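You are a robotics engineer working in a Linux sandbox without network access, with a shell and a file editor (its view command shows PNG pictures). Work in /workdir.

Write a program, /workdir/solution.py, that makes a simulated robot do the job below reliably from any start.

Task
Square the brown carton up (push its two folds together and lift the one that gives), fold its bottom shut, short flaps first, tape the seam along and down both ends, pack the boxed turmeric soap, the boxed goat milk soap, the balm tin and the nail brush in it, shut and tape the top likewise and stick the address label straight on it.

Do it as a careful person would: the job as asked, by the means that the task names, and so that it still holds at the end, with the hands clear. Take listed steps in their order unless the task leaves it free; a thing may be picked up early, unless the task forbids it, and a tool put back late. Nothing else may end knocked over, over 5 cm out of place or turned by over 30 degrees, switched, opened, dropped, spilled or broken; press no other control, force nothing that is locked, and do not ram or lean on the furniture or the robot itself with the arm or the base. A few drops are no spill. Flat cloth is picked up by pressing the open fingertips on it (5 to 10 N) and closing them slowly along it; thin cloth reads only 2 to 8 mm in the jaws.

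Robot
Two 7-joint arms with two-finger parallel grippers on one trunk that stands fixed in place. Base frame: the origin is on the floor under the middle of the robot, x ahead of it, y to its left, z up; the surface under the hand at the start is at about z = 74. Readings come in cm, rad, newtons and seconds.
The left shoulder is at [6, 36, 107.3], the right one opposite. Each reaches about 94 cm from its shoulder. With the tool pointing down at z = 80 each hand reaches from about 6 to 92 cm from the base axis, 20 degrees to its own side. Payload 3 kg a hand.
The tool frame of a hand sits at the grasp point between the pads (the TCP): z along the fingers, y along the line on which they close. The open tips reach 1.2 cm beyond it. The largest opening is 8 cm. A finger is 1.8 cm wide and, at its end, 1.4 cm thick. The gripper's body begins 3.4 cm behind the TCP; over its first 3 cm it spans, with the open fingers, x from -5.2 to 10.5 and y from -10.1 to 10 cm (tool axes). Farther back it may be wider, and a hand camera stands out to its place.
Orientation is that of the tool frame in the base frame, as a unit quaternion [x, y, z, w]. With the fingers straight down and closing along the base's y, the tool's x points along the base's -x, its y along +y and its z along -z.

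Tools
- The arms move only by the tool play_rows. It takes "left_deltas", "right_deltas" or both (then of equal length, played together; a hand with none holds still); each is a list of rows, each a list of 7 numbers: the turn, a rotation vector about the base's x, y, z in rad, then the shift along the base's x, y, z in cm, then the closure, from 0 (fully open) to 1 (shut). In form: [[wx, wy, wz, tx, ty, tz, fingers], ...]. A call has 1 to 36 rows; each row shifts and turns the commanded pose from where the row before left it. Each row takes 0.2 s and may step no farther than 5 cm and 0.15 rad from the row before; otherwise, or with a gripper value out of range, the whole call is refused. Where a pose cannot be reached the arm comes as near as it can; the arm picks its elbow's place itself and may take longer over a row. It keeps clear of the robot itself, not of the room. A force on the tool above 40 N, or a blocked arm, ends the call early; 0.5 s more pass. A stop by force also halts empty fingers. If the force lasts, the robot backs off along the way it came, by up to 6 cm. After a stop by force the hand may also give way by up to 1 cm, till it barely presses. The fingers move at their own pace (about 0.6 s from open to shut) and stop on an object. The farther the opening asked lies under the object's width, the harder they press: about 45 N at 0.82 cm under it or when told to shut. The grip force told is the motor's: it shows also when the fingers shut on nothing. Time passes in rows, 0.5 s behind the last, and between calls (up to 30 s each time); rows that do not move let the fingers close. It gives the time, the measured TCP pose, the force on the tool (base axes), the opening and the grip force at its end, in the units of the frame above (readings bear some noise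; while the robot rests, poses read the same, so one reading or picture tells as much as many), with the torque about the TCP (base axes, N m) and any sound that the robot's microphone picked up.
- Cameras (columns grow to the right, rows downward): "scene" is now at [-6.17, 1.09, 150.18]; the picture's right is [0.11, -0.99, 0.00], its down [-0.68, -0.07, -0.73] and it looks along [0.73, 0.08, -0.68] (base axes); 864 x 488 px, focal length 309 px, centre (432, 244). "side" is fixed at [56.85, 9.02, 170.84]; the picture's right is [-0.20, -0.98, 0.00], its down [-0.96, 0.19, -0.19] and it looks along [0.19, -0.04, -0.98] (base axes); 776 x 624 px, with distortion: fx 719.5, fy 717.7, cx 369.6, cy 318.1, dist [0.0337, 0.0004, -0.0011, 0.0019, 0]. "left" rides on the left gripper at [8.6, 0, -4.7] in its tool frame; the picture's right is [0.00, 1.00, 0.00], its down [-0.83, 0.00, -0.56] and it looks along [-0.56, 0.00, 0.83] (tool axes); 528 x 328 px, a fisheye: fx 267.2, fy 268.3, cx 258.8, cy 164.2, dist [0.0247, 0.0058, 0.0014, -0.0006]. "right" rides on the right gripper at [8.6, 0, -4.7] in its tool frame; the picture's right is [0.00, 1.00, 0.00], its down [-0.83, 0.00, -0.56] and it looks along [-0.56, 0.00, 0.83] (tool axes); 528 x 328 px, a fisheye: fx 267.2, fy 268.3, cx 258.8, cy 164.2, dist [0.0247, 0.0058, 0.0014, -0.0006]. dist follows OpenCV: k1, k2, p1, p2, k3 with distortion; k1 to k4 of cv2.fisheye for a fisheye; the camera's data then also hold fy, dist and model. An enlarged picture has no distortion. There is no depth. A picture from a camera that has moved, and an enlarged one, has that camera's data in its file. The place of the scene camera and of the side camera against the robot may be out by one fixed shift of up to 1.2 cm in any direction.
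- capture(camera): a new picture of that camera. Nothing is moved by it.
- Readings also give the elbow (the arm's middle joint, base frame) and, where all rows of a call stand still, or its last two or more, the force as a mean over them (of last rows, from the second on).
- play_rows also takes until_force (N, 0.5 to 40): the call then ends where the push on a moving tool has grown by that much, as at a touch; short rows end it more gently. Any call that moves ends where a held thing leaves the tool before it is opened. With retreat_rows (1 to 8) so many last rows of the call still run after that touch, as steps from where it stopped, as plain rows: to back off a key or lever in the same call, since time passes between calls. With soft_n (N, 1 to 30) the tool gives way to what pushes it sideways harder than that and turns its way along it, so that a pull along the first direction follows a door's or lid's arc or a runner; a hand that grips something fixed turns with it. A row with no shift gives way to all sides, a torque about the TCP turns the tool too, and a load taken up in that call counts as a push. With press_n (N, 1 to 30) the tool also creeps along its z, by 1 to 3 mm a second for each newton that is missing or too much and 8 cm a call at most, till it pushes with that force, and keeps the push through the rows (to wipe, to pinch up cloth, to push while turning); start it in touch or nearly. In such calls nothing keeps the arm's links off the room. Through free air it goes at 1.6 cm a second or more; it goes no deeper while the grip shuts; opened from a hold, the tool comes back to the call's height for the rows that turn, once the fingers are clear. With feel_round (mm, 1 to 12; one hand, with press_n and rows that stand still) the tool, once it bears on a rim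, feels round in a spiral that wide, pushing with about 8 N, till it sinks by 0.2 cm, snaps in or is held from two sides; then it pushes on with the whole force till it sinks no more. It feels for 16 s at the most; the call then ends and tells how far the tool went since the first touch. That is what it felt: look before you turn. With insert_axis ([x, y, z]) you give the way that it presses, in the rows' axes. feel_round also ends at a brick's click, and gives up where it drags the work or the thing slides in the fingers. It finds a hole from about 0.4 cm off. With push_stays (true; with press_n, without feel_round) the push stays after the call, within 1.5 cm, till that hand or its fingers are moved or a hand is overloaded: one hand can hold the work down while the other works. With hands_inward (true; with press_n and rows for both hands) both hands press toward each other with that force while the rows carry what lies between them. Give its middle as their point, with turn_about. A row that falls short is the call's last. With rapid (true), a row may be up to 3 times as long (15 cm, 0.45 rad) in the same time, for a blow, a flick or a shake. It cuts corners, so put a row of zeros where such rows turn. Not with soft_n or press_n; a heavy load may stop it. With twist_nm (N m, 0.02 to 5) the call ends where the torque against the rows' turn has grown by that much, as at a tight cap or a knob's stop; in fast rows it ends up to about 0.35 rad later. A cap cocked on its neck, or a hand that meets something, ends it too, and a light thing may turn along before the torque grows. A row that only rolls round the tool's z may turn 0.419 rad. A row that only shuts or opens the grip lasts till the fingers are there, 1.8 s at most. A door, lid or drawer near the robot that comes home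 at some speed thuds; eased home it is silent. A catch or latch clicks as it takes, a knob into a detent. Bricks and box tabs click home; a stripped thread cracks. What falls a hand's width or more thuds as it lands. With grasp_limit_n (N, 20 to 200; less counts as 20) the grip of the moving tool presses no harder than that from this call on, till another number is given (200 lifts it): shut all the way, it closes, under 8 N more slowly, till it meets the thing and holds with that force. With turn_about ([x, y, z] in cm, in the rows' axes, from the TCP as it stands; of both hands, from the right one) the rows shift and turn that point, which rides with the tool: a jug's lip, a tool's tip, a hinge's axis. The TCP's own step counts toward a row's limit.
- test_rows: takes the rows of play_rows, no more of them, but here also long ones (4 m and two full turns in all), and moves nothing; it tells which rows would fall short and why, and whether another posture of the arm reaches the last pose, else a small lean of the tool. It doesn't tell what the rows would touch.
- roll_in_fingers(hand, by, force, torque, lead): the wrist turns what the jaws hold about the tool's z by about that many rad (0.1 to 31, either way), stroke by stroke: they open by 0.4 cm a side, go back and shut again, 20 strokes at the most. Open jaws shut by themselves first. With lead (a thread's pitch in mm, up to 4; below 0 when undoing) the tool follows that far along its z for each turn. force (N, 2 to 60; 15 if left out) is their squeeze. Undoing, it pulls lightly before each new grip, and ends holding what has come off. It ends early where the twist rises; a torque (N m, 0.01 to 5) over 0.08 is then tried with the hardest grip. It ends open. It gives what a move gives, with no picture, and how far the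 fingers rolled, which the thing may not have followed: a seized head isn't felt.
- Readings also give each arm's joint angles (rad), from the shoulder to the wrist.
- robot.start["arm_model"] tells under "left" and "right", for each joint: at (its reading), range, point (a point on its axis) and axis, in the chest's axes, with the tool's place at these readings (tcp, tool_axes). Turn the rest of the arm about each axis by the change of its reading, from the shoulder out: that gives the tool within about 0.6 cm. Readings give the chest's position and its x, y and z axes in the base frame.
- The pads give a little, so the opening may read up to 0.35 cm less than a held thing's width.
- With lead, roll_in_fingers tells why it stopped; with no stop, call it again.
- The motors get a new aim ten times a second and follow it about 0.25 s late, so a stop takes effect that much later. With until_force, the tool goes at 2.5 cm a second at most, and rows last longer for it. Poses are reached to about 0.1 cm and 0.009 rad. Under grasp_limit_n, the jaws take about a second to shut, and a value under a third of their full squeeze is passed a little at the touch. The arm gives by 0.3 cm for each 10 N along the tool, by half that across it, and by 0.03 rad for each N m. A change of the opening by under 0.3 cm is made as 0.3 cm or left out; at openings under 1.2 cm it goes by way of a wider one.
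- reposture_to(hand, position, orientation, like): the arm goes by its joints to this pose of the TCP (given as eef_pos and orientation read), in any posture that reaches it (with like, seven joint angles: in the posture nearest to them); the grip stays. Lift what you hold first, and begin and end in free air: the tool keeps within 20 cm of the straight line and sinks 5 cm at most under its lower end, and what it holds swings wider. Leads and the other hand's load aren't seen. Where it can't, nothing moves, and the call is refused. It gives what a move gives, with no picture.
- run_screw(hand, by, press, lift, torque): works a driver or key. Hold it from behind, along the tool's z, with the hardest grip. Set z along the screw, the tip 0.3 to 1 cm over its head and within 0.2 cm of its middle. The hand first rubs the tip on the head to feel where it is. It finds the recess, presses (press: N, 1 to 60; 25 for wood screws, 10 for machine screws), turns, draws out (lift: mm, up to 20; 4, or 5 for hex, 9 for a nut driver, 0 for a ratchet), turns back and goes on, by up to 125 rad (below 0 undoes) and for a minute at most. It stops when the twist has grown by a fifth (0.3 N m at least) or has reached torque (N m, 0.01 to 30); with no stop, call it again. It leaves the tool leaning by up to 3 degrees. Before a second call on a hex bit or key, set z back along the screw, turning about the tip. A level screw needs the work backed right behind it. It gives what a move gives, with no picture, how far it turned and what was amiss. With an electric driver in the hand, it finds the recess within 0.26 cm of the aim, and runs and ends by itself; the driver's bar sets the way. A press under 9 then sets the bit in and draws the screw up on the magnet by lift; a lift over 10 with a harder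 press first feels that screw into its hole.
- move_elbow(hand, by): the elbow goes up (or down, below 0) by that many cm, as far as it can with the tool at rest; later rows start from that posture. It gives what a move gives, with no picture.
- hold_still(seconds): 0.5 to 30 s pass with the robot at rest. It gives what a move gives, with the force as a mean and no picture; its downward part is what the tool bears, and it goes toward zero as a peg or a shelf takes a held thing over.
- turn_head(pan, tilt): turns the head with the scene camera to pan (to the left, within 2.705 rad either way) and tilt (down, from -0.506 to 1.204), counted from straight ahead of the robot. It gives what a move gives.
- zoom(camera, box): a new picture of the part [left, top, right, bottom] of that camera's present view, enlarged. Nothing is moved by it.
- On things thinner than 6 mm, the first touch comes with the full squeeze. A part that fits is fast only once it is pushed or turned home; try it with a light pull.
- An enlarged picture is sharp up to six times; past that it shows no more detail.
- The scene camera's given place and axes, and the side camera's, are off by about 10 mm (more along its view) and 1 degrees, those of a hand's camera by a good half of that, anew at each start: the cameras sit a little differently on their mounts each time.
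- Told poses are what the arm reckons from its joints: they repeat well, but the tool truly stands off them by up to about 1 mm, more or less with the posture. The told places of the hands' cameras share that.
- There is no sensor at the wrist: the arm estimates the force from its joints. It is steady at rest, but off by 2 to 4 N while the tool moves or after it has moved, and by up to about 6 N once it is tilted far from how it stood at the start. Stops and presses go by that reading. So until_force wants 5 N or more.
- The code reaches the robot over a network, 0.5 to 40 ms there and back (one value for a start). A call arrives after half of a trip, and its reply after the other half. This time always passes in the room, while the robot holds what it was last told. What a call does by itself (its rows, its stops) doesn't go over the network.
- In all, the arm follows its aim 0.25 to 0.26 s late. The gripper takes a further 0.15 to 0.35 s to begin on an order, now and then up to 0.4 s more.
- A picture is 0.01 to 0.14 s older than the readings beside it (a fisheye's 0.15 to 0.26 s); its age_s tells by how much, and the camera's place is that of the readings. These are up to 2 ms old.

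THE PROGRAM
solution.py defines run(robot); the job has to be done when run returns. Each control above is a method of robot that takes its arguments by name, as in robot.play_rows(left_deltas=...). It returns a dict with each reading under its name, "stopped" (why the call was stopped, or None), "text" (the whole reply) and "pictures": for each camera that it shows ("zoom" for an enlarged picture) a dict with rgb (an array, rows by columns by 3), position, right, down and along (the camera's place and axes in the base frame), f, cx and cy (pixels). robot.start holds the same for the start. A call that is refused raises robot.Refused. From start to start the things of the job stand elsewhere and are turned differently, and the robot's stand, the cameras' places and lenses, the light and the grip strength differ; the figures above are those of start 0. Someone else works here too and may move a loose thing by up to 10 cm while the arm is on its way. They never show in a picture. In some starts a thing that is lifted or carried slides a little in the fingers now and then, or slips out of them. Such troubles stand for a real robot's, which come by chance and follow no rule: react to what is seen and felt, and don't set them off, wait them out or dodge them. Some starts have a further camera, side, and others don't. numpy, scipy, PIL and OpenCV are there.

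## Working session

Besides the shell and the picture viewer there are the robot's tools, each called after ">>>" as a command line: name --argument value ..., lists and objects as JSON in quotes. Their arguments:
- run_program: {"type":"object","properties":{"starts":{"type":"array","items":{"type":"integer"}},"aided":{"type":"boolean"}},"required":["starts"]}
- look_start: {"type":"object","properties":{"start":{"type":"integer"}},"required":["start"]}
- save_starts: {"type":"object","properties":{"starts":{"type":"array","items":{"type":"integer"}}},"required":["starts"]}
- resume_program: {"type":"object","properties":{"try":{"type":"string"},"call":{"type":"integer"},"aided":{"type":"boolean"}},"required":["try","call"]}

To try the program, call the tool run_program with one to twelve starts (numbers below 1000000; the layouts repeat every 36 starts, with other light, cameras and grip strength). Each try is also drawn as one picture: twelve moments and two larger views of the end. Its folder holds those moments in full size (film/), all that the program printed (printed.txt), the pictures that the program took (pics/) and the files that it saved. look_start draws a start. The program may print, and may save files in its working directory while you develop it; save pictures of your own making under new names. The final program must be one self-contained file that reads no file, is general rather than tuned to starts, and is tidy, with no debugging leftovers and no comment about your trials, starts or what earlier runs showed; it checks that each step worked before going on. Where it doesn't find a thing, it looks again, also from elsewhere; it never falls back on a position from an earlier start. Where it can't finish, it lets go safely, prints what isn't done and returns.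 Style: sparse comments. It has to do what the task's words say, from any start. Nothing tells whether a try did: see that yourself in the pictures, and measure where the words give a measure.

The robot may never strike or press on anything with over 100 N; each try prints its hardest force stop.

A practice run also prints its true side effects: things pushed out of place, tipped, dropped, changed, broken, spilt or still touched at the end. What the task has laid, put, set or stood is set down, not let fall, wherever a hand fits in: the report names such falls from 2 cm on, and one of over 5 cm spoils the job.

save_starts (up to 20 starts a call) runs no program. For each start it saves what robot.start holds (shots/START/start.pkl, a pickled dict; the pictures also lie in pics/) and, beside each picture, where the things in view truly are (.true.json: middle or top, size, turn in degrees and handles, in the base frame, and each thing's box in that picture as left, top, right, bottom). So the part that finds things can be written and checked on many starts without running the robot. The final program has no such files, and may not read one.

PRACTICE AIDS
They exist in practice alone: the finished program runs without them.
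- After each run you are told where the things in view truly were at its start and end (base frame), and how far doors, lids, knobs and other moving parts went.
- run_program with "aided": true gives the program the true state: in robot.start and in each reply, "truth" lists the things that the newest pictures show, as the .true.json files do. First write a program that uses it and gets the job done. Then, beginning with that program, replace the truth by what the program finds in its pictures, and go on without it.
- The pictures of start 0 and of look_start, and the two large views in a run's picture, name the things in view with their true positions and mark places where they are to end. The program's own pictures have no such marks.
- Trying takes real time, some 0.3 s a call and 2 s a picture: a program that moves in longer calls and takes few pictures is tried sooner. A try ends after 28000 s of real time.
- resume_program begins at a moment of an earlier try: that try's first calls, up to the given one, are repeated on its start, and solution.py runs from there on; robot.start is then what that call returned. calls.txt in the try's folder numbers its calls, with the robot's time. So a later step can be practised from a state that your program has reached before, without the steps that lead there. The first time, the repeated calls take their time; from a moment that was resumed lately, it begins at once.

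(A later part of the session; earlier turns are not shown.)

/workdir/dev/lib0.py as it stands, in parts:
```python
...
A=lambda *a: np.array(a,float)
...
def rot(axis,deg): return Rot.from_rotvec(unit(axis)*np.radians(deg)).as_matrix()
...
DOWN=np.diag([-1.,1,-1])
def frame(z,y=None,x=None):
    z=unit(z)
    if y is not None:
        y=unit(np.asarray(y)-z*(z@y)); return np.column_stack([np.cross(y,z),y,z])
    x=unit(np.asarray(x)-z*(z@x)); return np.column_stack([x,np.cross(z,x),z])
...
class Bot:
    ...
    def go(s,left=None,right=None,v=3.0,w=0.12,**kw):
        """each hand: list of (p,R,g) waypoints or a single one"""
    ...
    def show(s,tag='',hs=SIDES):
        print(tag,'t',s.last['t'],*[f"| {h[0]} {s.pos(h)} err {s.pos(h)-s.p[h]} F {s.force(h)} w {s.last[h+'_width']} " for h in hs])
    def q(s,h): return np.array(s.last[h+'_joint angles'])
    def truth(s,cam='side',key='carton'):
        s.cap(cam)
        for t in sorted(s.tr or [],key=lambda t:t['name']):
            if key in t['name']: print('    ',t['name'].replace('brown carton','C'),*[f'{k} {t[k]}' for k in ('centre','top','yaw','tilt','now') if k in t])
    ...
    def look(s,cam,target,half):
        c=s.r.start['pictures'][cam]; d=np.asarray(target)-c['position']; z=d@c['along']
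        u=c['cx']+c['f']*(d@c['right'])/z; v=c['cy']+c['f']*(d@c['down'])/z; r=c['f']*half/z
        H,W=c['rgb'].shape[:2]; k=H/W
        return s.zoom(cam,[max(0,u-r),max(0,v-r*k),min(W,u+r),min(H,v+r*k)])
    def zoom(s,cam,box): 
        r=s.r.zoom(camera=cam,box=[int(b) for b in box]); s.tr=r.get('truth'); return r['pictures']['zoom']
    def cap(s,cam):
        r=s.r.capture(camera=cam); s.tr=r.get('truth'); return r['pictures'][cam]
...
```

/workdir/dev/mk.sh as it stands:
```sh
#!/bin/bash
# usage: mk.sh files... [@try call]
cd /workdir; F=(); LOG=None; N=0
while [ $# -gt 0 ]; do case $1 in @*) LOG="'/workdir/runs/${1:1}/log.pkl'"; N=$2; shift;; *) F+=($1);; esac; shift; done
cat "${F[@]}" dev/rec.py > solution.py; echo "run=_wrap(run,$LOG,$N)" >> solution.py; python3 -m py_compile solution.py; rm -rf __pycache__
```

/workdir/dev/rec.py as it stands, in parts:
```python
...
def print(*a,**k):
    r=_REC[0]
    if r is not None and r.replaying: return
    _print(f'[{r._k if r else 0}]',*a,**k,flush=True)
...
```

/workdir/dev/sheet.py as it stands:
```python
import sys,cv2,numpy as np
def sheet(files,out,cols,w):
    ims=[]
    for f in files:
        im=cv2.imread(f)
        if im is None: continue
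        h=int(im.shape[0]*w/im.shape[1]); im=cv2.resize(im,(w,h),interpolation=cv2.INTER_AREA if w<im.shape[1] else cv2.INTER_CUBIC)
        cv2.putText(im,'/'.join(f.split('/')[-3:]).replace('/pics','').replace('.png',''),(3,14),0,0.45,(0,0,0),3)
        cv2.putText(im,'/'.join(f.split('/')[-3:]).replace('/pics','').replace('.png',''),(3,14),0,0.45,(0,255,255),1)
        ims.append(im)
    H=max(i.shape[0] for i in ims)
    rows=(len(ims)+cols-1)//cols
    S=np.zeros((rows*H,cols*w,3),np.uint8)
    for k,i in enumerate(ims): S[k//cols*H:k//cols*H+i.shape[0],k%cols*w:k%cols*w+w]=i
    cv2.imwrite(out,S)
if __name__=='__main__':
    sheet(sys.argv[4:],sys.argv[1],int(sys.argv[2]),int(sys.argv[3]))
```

>>> run_program --starts '[0]' --aided true

```text
start 0: the program ran to its end; ended at 18 s after 14 calls; force stops 0; side effects: none; picture: runs/005_start0/film.png
truly, at the start (base frame, cm): boxed turmeric soap middle [63.1, 23.0, 75.8], turned -92.0 degrees; brown carton inside top [70.5, 0.4, 81.8], turned -102.0 degrees; boxed goat milk soap middle [64.0, 35.0, 75.8], turned -87.0 degrees; balm tin middle [73.1, 21.8, 75.8], turned -94.0 degrees; nail brush middle [74.4, 33.7, 75.9], turned -100.0 degrees; address label middle [84.7, 22.2, 81.5], turned -94.0 degrees; brown carton back bottom flap middle [63.0, -13.3, 75.1], turned to 0.0 degrees (shut 90.0, open 0.0); brown carton right bottom flap middle [62.7, -16.8, 74.4], turned to -0.0 degrees (shut 90.0, open 0.0); brown carton back wall middle [71.5, -15.1, 75.1], turned to 178.0 degrees (shut 90.0, open 0.0); brown carton front bottom flap middle [66.2, 1.3, 74.2], turned to 0.0 degrees (shut 90.0, open 0.0); brown carton left bottom flap middle [67.3, 4.7, 74.8], turned to 0.0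 degrees (shut 90.0, open 0.0); goods mat middle [68.8, 28.6, 74.2], turned -94.0 degrees; brown carton back top flap middle [79.9, -16.9, 75.1], turned to 0.0 degrees (shut 90.0, open 0.0); brown carton left wall middle [75.3, 3.0, 74.8], turned to 2.0 degrees (shut 90.0, open 0.0); brown carton front top flap middle [83.0, -2.2, 74.2], turned to 0.0 degrees (shut 90.0, open 0.0); red tape gun middle [73.5, -39.4, 77.4], turned 19.0 degrees
truly, at the end (base frame, cm): boxed turmeric soap middle [63.1, 23.0, 75.8], turned -92.0 degrees; brown carton inside top [70.5, 0.4, 81.8], turned -102.0 degrees; boxed goat milk soap middle [64.0, 35.0, 75.8], turned -87.0 degrees; balm tin middle [73.1, 21.8, 75.8], turned -94.0 degrees; nail brush middle [74.4, 33.7, 75.9], turned -100.0 degrees; address label middle [84.7, 22.2, 81.5], turned -94.0 degrees; red tape gun middle [73.5, -39.4, 77.4], turned 19.0 degrees; tape mat middle [74.0, -38.7, 74.2], turned -81.0 degrees; brown carton right bottom flap middle [62.7, -16.8, 74.4], turned to -0.0 degrees (shut 90.0, open 0.0); brown carton right wall middle [70.7, -18.6, 74.4], turned to 2.0 degrees (shut 90.0, open 0.0); brown carton back bottom flap middle [63.0, -13.3, 75.1], turned to 0.0 degrees (shut 90.0, open 0.0); brown carton back wall middle [71.5, -15.1, 75.1], turned to 178.0 degrees (shut 90.0, open 0.0); brown carton right top flap middle [78.8, -20.3, 74.4], turned to -0.0 degrees (shut 90.0, open 0.0); brown carton back top flap middle [79.9, -16.9, 75.1], turned to 0.0 degrees (shut 90.0, open 0.0); goods mat middle [68.8, 28.6, 74.2], turned -94.0 degrees
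truly, parts that move: brown carton back bottom flap turns from 90 (shut) to 0 (open) degrees: 0 at the start, 0 to 0 on the way, 0 at the end; brown carton right bottom flap turns from 90 (shut) to 0 (open) degrees: -0 at the start, -0 to -0 on the way, -0 at the end; brown carton back wall turns from 90 (shut) to 0 (open) degrees: 178 at the start, 178 to 178 on the way, 178 at the end; brown carton front bottom flap turns from 90 (shut) to 0 (open) degrees: 0 at the start, 0 to 0 on the way, 0 at the end; brown carton left bottom flap turns from 90 (shut) to 0 (open) degrees: 0 at the start, 0 to 0 on the way, 0 at the end; brown carton back top flap turns from 90 (shut) to 0 (open) degrees: 0 at the start, 0 to 0 on the way, 0 at the end; brown carton left wall turns from 90 (shut) to 0 (open) degrees: 2 at the start, 2 to 2 on the way, 2 at the end; brown carton front top flap turns from 90 (shut) to 0 (open) degrees: 0 at the start, 0 to 0 on the way, 0 at the end
[2]  t 5.2 | l [ 45.01  38.01 105.  ] err [0.01 0.01 0.  ] F [-0.9 -2.2  1.5] w 8.0  | r [ 57.01   2.04 105.05] err [0.01 0.04 0.05] F [-1.4  0.4 -1. ] w 8.0 
[2] [ 0.32  0.29  0.04  2.13  1.84  1.33 -0.89]
[5]  t 8.6 | l [ 44.99  37.99 105.01] err [-0.01 -0.01  0.01] F [-0.9 -1.4  2.4] w 8.0  | r [ 56.97   2.08 105.  ] err [-0.03  0.08  0.  ] F [-1.7 -1.2 -1.3] w 8.0 
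[5] [0.27 0.29 0.11 2.13 1.84 1.3  0.68]
[14]  t 18.4 | l [ 45.  38. 105.] err [0. 0. 0.] F [-0.3 -2.8  2.9] w 8.0  | r [ 60.   -39.98 100.02] err [0.   0.02 0.02] F [-1.   1.7  0.6] w 8.0
```

```bash
cd /workdir; python3 dev/sheet.py dev/s.png 3 620 runs/005_start0/pics/*zoom.png; for f in runs/005_start0/pics/*zoom.json; do echo $f; cat $f; echo; done
```

```text
runs/005_start0/pics/004_zoom.json
{"position": [56.85, 9.02, 170.84], "right": [-0.1976, -0.9803, 0.0], "down": [-0.9626, 0.194, -0.1889], "along": [0.1852, -0.0373, -0.982], "f": 1413.3, "cx": 74.0, "cy": 112.3, "age_s": 0.078}
runs/005_start0/pics/005_zoom.json
{"position": [-6.15, 1.1, 150.18], "right": [0.1065, -0.9943, 0.0], "down": [-0.6759, -0.0724, -0.7335], "along": [0.7293, 0.0781, -0.6797], "f": 1493.4, "cx": 164.1, "cy": 425.0, "age_s": 0.106}
runs/005_start0/pics/007_zoom.json
{"position": [56.85, 9.02, 170.84], "right": [-0.1976, -0.9803, 0.0], "down": [-0.9626, 0.194, -0.1889], "along": [0.1852, -0.0373, -0.982], "f": 1413.3, "cx": 74.0, "cy": 112.3, "age_s": 0.078}
runs/005_start0/pics/008_zoom.json
{"position": [-6.19, 1.09, 150.18], "right": [0.1063, -0.9943, 0.0], "down": [-0.6757, -0.0723, -0.7336], "along": [0.7295, 0.078, -0.6796], "f": 1493.4, "cx": 164.1, "cy": 425.0, "age_s": 0.093}
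runs/005_start0/pics/013_zoom.json
{"position": [56.85, 9.02, 170.84], "right": [-0.1976, -0.9803, 0.0], "down": [-0.9626, 0.194, -0.1889], "along": [0.1852, -0.0373, -0.982], "f": 4208.6, "cx": -113.0, "cy": -379.0, "age_s": 0.075}
runs/005_start0/pics/015_zoom.json
{"position": [56.85, 9.02, 170.84], "right": [-0.1976, -0.9803, 0.0], "down": [-0.9626, 0.194, -0.1889], "along": [0.1852, -0.0373, -0.982], "f": 4208.6, "cx": -113.0, "cy": -379.0, "age_s": 0.075}
```

View /workdir/dev/s.png

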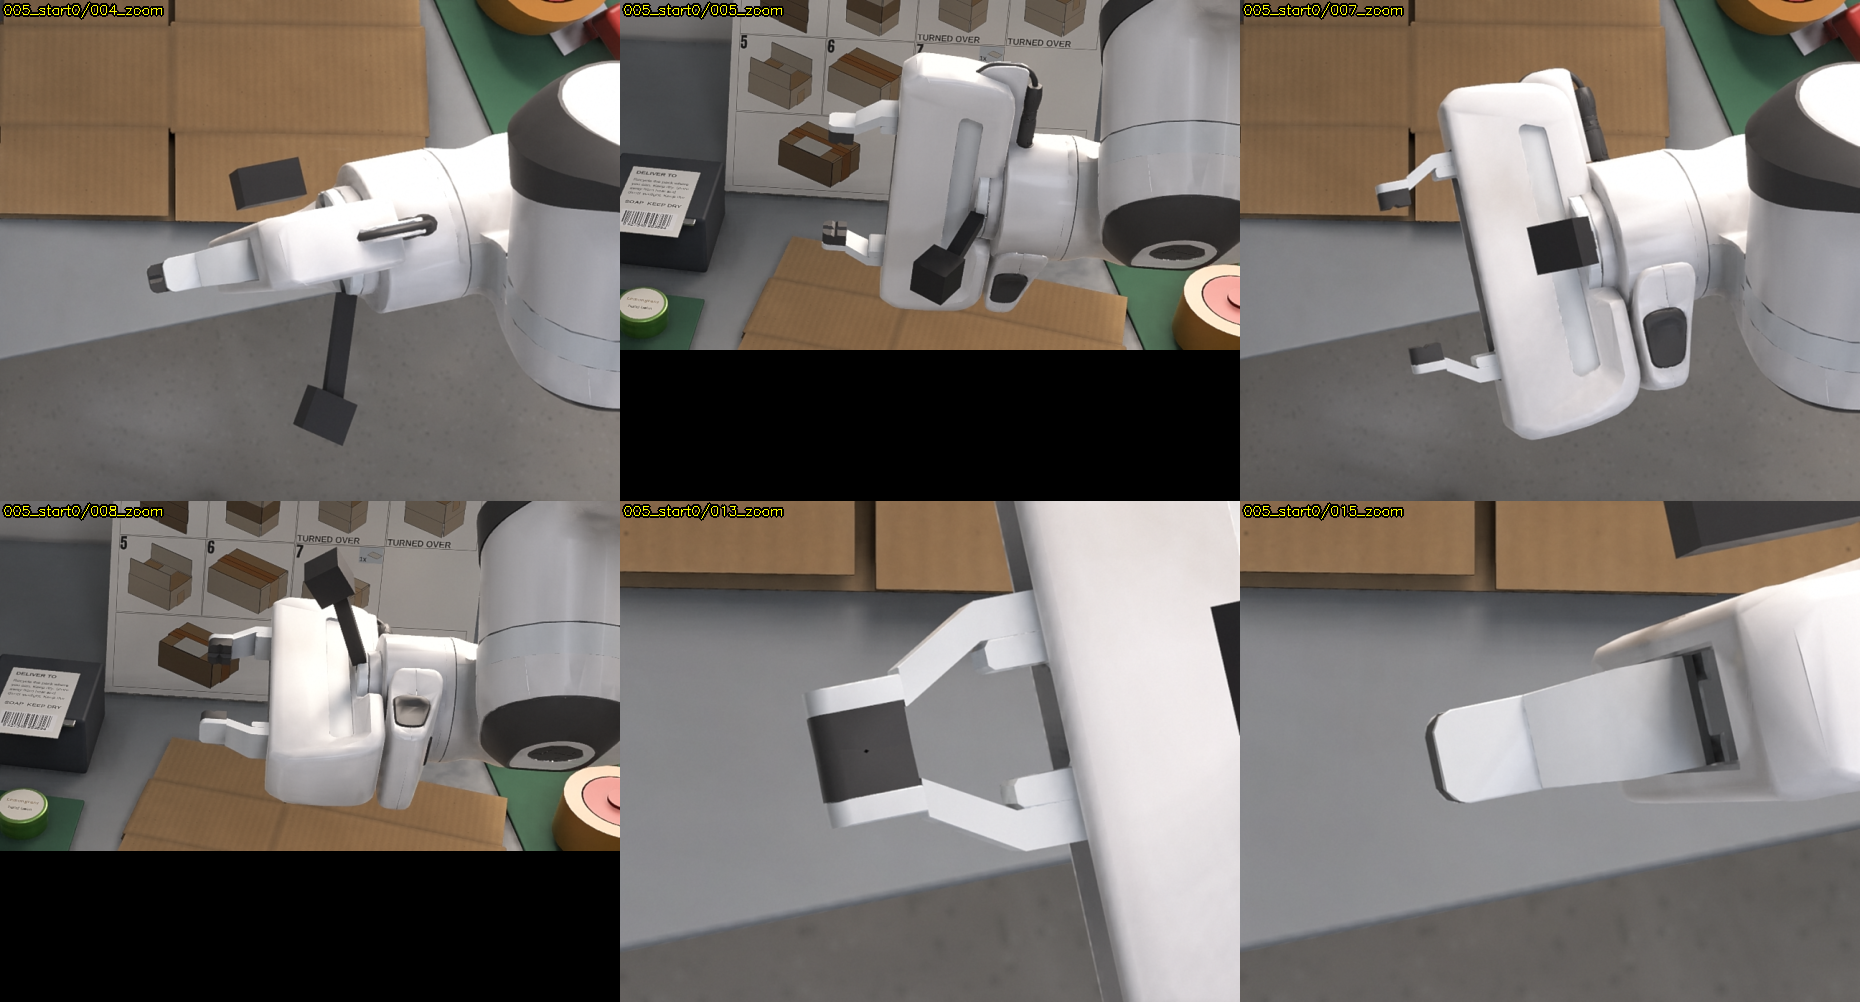

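```bash
cd /workdir; cat > dev/cam.py <<'E'
import numpy as np, cv2, json, pickle
def load(png):
    c=json.load(open(png[:-4]+'.json'))
    for k in ('position','right','down','along','dist'):
        if k in c: c[k]=np.array(c[k],float)
    c['rgb']=cv2.imread(png)[:,:,::-1].copy(); return c
def logs(name):
    f=open(f'/workdir/runs/{name}/log.pkl','rb'); L=[]
    while True:
        try: L.append(pickle.load(f))
        except EOFError: return L
def project(c,P):
    d=np.asarray(P,float)-c['position']; z=np.maximum(d@c['along'],1e-3); x=d@c['right']/z; y=d@c['down']/z
    if c.get('model')=='fisheye':
        r=np.maximum(np.hypot(x,y),1e-9); t=np.arctan(r); k=c['dist']; t2=t*t
        s=t*(1+t2*(k[0]+t2*(k[1]+t2*(k[2]+t2*k[3]))))/r; x,y=x*s,y*s
    elif 'dist' in c:
        k=c['dist']; r2=x*x+y*y; s=1+r2*(k[0]+r2*(k[1]+r2*k[4]))
        x,y=x*s+2*k[2]*x*y+k[3]*(r2+2*x*x),y*s+k[2]*(r2+2*y*y)+2*k[3]*x*y
    return np.stack([c['cx']+c['f']*x,c['cy']+c.get('fy',c['f'])*y],-1)
def ray(c,u,v):
    d=c['along']+c['right']*(u-c['cx'])/c['f']+c['down']*(v-c['cy'])/c['f']; return d/np.linalg.norm(d)
def hit(c,u,v,z):
    d=ray(c,u,v); return c['position']+d*(z-c['position'][2])/d[2]
def ortho(c,o,e1,e2,r1,r2,k=20,grid=True):
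    """picture right=e1, up=e2, ranges r1,r2 in cm about o"""
    a=np.arange(r1[0]*k,r1[1]*k)/k; b=np.arange(r2[1]*k,r2[0]*k,-1)/k
    P=np.asarray(o,float)+a[None,:,None]*np.asarray(e1,float)+b[:,None,None]*np.asarray(e2,float)
    uv=project(c,P).astype(np.float32); im=cv2.remap(c['rgb'][:,:,::-1].copy(),uv[...,0],uv[...,1],cv2.INTER_CUBIC)
    if grid:
        g=im.copy(); st=1 if k>=25 else 2 if k>=12 else 5
        for i in range(int(np.ceil(r1[0]/st))*st,int(r1[1])+1,st):
            x=int((i-r1[0])*k); cv2.line(g,(x,0),(x,im.shape[0]),(255,255,0),1)
        for i in range(int(np.ceil(r2[0]/st))*st,int(r2[1])+1,st):
            y=int((r2[1]-i)*k); cv2.line(g,(0,y),(im.shape[1],y),(255,255,0),1)
        im=cv2.addWeighted(im,.75,g,.25,0)
        for i in range(int(np.ceil(r1[0]/st))*st,int(r1[1])+1,st): cv2.putText(im,str(i),(int((i-r1[0])*k)-6,12),0,.38,(0,255,255),1)
        for i in range(int(np.ceil(r2[0]/st))*st,int(r2[1])+1,st): cv2.putText(im,str(i),(1,int((r2[1]-i)*k)+4),0,.38,(0,255,255),1)
    return im
E
cat > dev/e.py <<'E'
def run(robot):
    b=Bot(robot)
    H=A(65.2,-44,77.4); Rg=rot(Z,19); R=Rg@DOWN
    b.go(left=(A(45,38,105),DOWN),right=(H+20*Z,R)); b.zoom('right',[100,20,420,320])
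    P=H+Rg@A(2.5,0,0)
    b.go(right=(P+6*Z,R)); b.zoom('right',[100,20,420,320])
    b.go(right=(P,R),v=1); b.show(); b.go(right=(P,R,1.0)); b.show()
    b.look('side',P+Rg@A(7,0,0),20)
    b.zoom('right',[100,20,420,320])
    b.go(right=(P+10*Z,R),v=1); b.show(); b.truth('side','gun')
    b.zoom('right',[100,20,420,320])
    b.last=robot.hold_still(seconds=2); b.show(); print(b.last['right_ft_torque']); b.truth('side','gun')
    Q=A(56,-8,105); R=rot(Z,70)@DOWN
    b.go(right=[(P+25*Z,),(Q,R)]); b.show(); b.truth('side','gun')
    b.look('side',Q+rot(Z,70)@A(18,0,0),7)
    b.look('scene',Q+rot(Z,70)@A(10,0,0),18)
    R=rot(rot(Z,70)@X,70)@R
    b.go(right=(Q,R)); b.show(); b.truth('side','gun')
    b.look('side',Q+rot(Z,70)@A(18,0,0),7)
    b.look('side',Q+rot(Z,70)@A(8,0,0),18)
    b.zoom('right',[100,20,420,320])
E
dev/mk.sh dev/lib0.py dev/e.py
```

```text
(no output)
```

>>> run_program --starts '[0]' --aided true

```text
start 0: the program ran to its end; ended at 21 s after 22 calls; force stops 0; side effects: order gun is still touched; picture: runs/006_start0/film.png
truly, at the start (base frame, cm): boxed turmeric soap middle [63.1, 23.0, 75.8], turned -92.0 degrees; brown carton inside top [70.5, 0.4, 81.8], turned -102.0 degrees; boxed goat milk soap middle [64.0, 35.0, 75.8], turned -87.0 degrees; balm tin middle [73.1, 21.8, 75.8], turned -94.0 degrees; nail brush middle [74.4, 33.7, 75.9], turned -100.0 degrees; address label middle [84.7, 22.2, 81.5], turned -94.0 degrees; brown carton back bottom flap middle [63.0, -13.3, 75.1], turned to 0.0 degrees (shut 90.0, open 0.0); brown carton right bottom flap middle [62.7, -16.8, 74.4], turned to -0.0 degrees (shut 90.0, open 0.0); brown carton back wall middle [71.5, -15.1, 75.1], turned to 178.0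 degrees (shut 90.0, open 0.0); brown carton front bottom flap middle [66.2, 1.3, 74.2], turned to 0.0 degrees (shut 90.0, open 0.0); brown carton left bottom flap middle [67.3, 4.7, 74.8], turned to 0.0 degrees (shut 90.0, open 0.0); goods mat middle [68.8, 28.6, 74.2], turned -94.0 degrees; brown carton back top flap middle [79.9, -16.9, 75.1], turned to 0.0 degrees (shut 90.0, open 0.0); brown carton left wall middle [75.3, 3.0, 74.8], turned to 2.0 degrees (shut 90.0, open 0.0); brown carton front top flap middle [83.0, -2.2, 74.2], turned to 0.0 degrees (shut 90.0, open 0.0); red tape gun middle [73.5, -39.4, 77.4], turned 19.0 degrees
truly, at the end (base frame, cm): boxed turmeric soap middle [63.1, 23.0, 75.8], turned -92.0 degrees; brown carton inside top [70.5, 0.4, 81.8], turned -102.0 degrees; boxed goat milk soap middle [64.0, 35.0, 75.8], turned -87.0 degrees; balm tin middle [73.1, 21.8, 75.8], turned -94.0 degrees; nail brush middle [74.4, 33.7, 75.9], turned -100.0 degrees; address label middle [84.7, 22.2, 81.5], turned -94.0 degrees; red tape gun middle [57.7, -1.3, 106.7], turned 70.0 degrees; brown carton back bottom flap middle [63.0, -13.3, 75.1], turned to 0.0 degrees (shut 90.0, open 0.0); brown carton right bottom flap middle [62.7, -16.8, 74.4], turned to -0.0 degrees (shut 90.0, open 0.0); brown carton front bottom flap middle [66.2, 1.3, 74.2], turned to 0.0 degrees (shut 90.0, open 0.0); brown carton back wall middle [71.5, -15.1, 75.1], turned to 178.0 degrees (shut 90.0, open 0.0); brown carton left bottom flap middle [67.3, 4.7, 74.8], turned to 0.0 degrees (shut 90.0, open 0.0); brown carton left wall middle [75.3, 3.0, 74.8], turned to 2.0 degrees (shut 90.0, open 0.0); brown carton back top flap middle [79.9, -16.9, 75.1], turned to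 0.0 degrees (shut 90.0, open 0.0); goods mat middle [68.8, 28.6, 74.2], turned -94.0 degrees; brown carton front top flap middle [83.0, -2.2, 74.2], turned to 0.0 degrees (shut 90.0, open 0.0)
truly, parts that move: brown carton back bottom flap turns from 90 (shut) to 0 (open) degrees: 0 at the start, 0 to 0 on the way, 0 at the end; brown carton right bottom flap turns from 90 (shut) to 0 (open) degrees: -0 at the start, -0 to -0 on the way, -0 at the end; brown carton back wall turns from 90 (shut) to 0 (open) degrees: 178 at the start, 178 to 178 on the way, 178 at the end; brown carton front bottom flap turns from 90 (shut) to 0 (open) degrees: 0 at the start, 0 to 0 on the way, 0 at the end; brown carton left bottom flap turns from 90 (shut) to 0 (open) degrees: 0 at the start, 0 to 0 on the way, 0 at the end; brown carton back top flap turns from 90 (shut) to 0 (open) degrees: 0 at the start, 0 to 0 on the way, 0 at the end; brown carton left wall turns from 90 (shut) to 0 (open) degrees: 2 at the start, 2 to 2 on the way, 2 at the end; brown carton front top flap turns from 90 (shut) to 0 (open) degrees: 0 at the start, 0 to 0 on the way, 0 at the end
[5]  t 7.5 | l [ 44.95  37.99 104.99] err [-0.05 -0.01 -0.01] F [-0.8 -1.5  1.4] w 8.0  | r [ 67.53 -43.27  77.44] err [-0.03 -0.08  0.04] F [-1.   0.7 -1.1] w 8.0 
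[6]  t 9.2 | l [ 44.96  37.99 104.99] err [-0.04 -0.01 -0.01] F [-0.5 -1.8  1.2] w 8.0  | r [ 67.52 -43.3   77.46] err [-0.04 -0.11  0.06] F [-0.1  0.1 -0.7] w 2.18 
[9]  t 11.8 | l [ 44.97  37.98 104.98] err [-0.03 -0.02 -0.02] F [-0.6 -1.3  1.6] w 8.0  | r [ 67.51 -43.27  87.45] err [-0.05 -0.08  0.05] F [-1.6 -0.4 -4.9] w 2.18 
[10]      red tape gun centre [73.5, -39.4, 87.4] yaw 19.0 tilt 0
[12]  t 14.3 | l [ 44.97  37.98 104.98] err [-0.03 -0.02 -0.02] F [-0.8 -1.7  2.1] w 8.0  | r [ 67.46 -43.22  87.47] err [-0.1  -0.03  0.07] F [-1.6 -0.8 -5.2] w 2.18 
[12] [-0.19, 0.14, -0.17]
[13]      red tape gun centre [73.4, -39.3, 87.4] yaw 19.0 tilt 0
[14]  t 18.4 | l [ 44.96  37.98 104.99] err [-0.04 -0.02 -0.01] F [-1.  -1.6  2.3] w 8.0  | r [ 55.96  -8.02 105.07] err [-0.04 -0.02  0.07] F [-0.7  1.3 -4. ] w 2.18 
[15]      red tape gun centre [56.7, -0.9, 105.0] yaw 70.0 tilt 0
[18]  t 21.3 | l [ 44.98  37.99 104.98] err [-0.02 -0.01 -0.02] F [-0.2 -1.3  2.6] w 8.0  | r [ 55.94  -8.08 105.13] err [-0.06 -0.08  0.13] F [-0.4 -2.  -6.6] w 2.18 
[19]      red tape gun centre [57.7, -1.3, 106.8] yaw 70.0 tilt 70
```

```bash
cd /workdir; python3 dev/sheet.py dev/s.png 3 620 runs/006_start0/pics/*zoom.png
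```

```text
(no output)
```

View /workdir/dev/s.png

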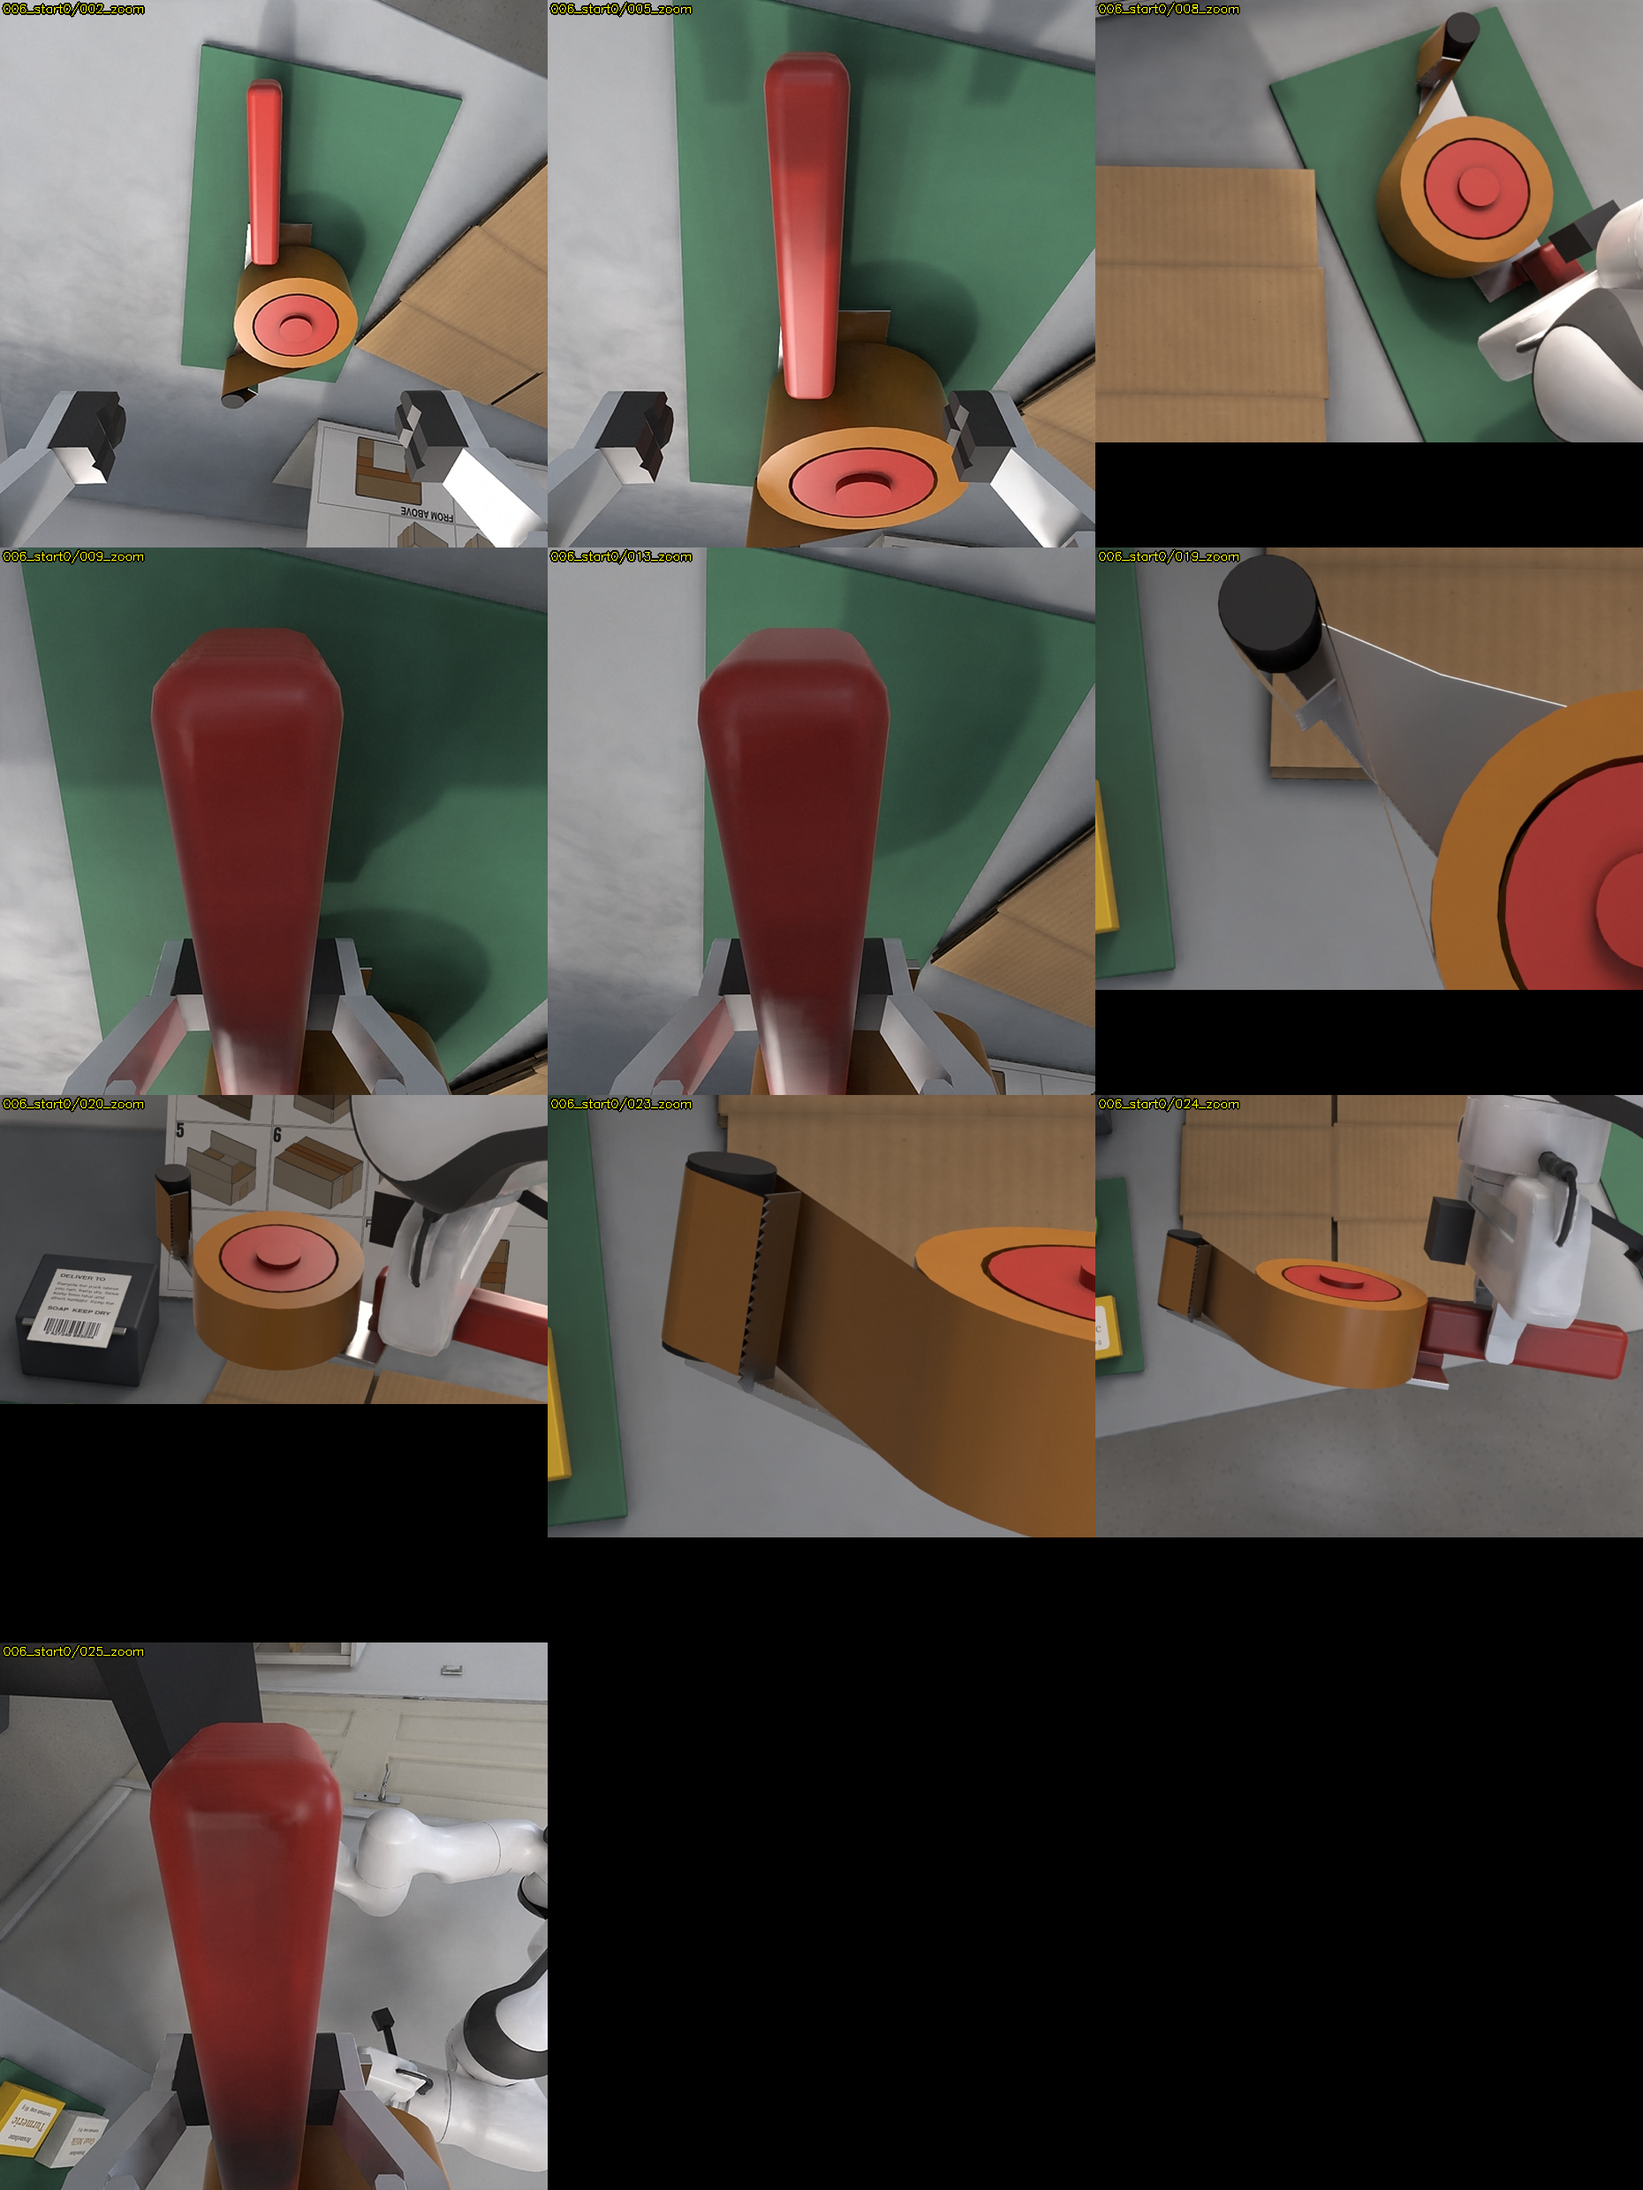

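```bash
cd /workdir; cat > dev/t.py <<'E'
import sys; sys.path.insert(0,'/workdir/dev')
from cam import *
from scipy.spatial.transform import Rotation as Rot
a=np.radians(19); e1=np.array([np.cos(a),np.sin(a),0]); e2=np.array([-np.sin(a),np.cos(a),0])
c=load('runs/003_start0/pics/006_zoom.png')
i1=ortho(c,[65.2,-44,79.95],e1,e2,(-8,27),(-6,12),k=30)
a=np.radians(70); e1=np.array([np.cos(a),np.sin(a),0]); e2=np.array([-np.sin(a),np.cos(a),0])
c=load('runs/006_start0/pics/019_zoom.png')
i2=ortho(c,np.array([55.96,-8.02,105.07+2.55])-2.5*e1,e1,e2,(12.5,27.5),(-4,6),k=70)
cv2.imwrite('dev/s.png',np.vstack([i1,i2]))
E
python3 dev/t.py
```

```text
(no output)
```

View /workdir/dev/s.png

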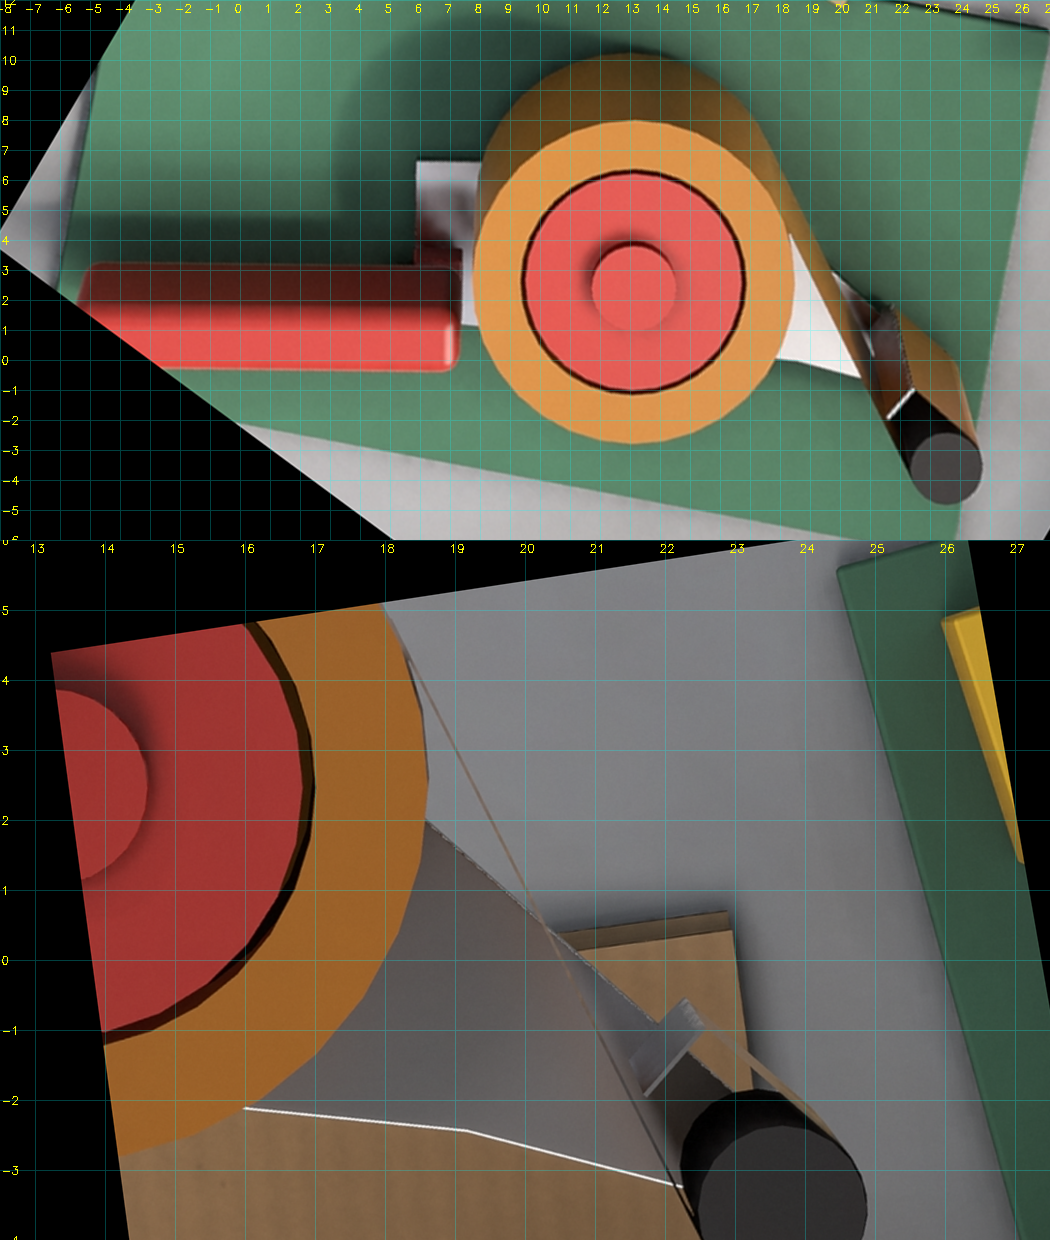

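```bash
cd /workdir; cat > dev/e.py <<'E'
def wall(b):
    b.cap('side'); T={t['name'][13:]:t for t in b.tr if 'carton' in t['name']}
    print('   ',*[f"{k}: {t.get('centre',t.get('top'))} {t.get('now',t.get('yaw'))} {t.get('tilt','')};" for k,t in T.items() if 'flap' not in k], 'flaps',[t['now'] for k,t in sorted(T.items()) if 'flap' in k])
def run(robot):
    b=Bot(robot)
    Rc=rot(Z,-12); ex,ey=Rc@X,Rc@Y
    C=A(74.6,-0.45,74)
    L0=C+11*ey; Pv=C-11*ey
    RL=rot(ex,-25)@frame(-Z,x=-ey); RR=frame(-Z,x=ey)
    g=0.4
    pl=L0+ey*2.6+Z*1.75; pr=Pv-ey*(15+2.0)+Z*1.75
    b.go(left=(pl+15*Z,RL,g),right=(pr+15*Z,RR,g)); b.show(); print(b.q('left'),b.q('right'))
    b.go(left=(pl,),right=(pr,),v=1.5); b.show()
    b.zoom('left',[100,20,420,320]); b.zoom('right',[100,20,420,320])
    b.go(left=(pl-1.5*ey,),v=.3,until_force=5); b.show(); wall(b)
    b.go(right=(pr+2*ey,),v=.2,until_force=6); b.show(); wall(b)
    p0=b.p['right'].copy()
    for th in (5,10,20,30,45):
        t=np.radians(th)
        b.go(right=(p0+ey*15*(1-np.cos(t))+Z*15*np.sin(t),),v=.5); b.show(th); wall(b)
    b.look('scene',C+5*Z-8*ey,30)
    for th in (30,15):
        t=np.radians(th)
        b.go(right=(p0+ey*15*(1-np.cos(t))+Z*15*np.sin(t),),v=.5); b.show(th); wall(b)
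    b.go(right=(b.p['right']-3*ey,),v=.5); b.show(); wall(b)
E
dev/mk.sh dev/lib0.py dev/e.py
```

```text
(no output)
```

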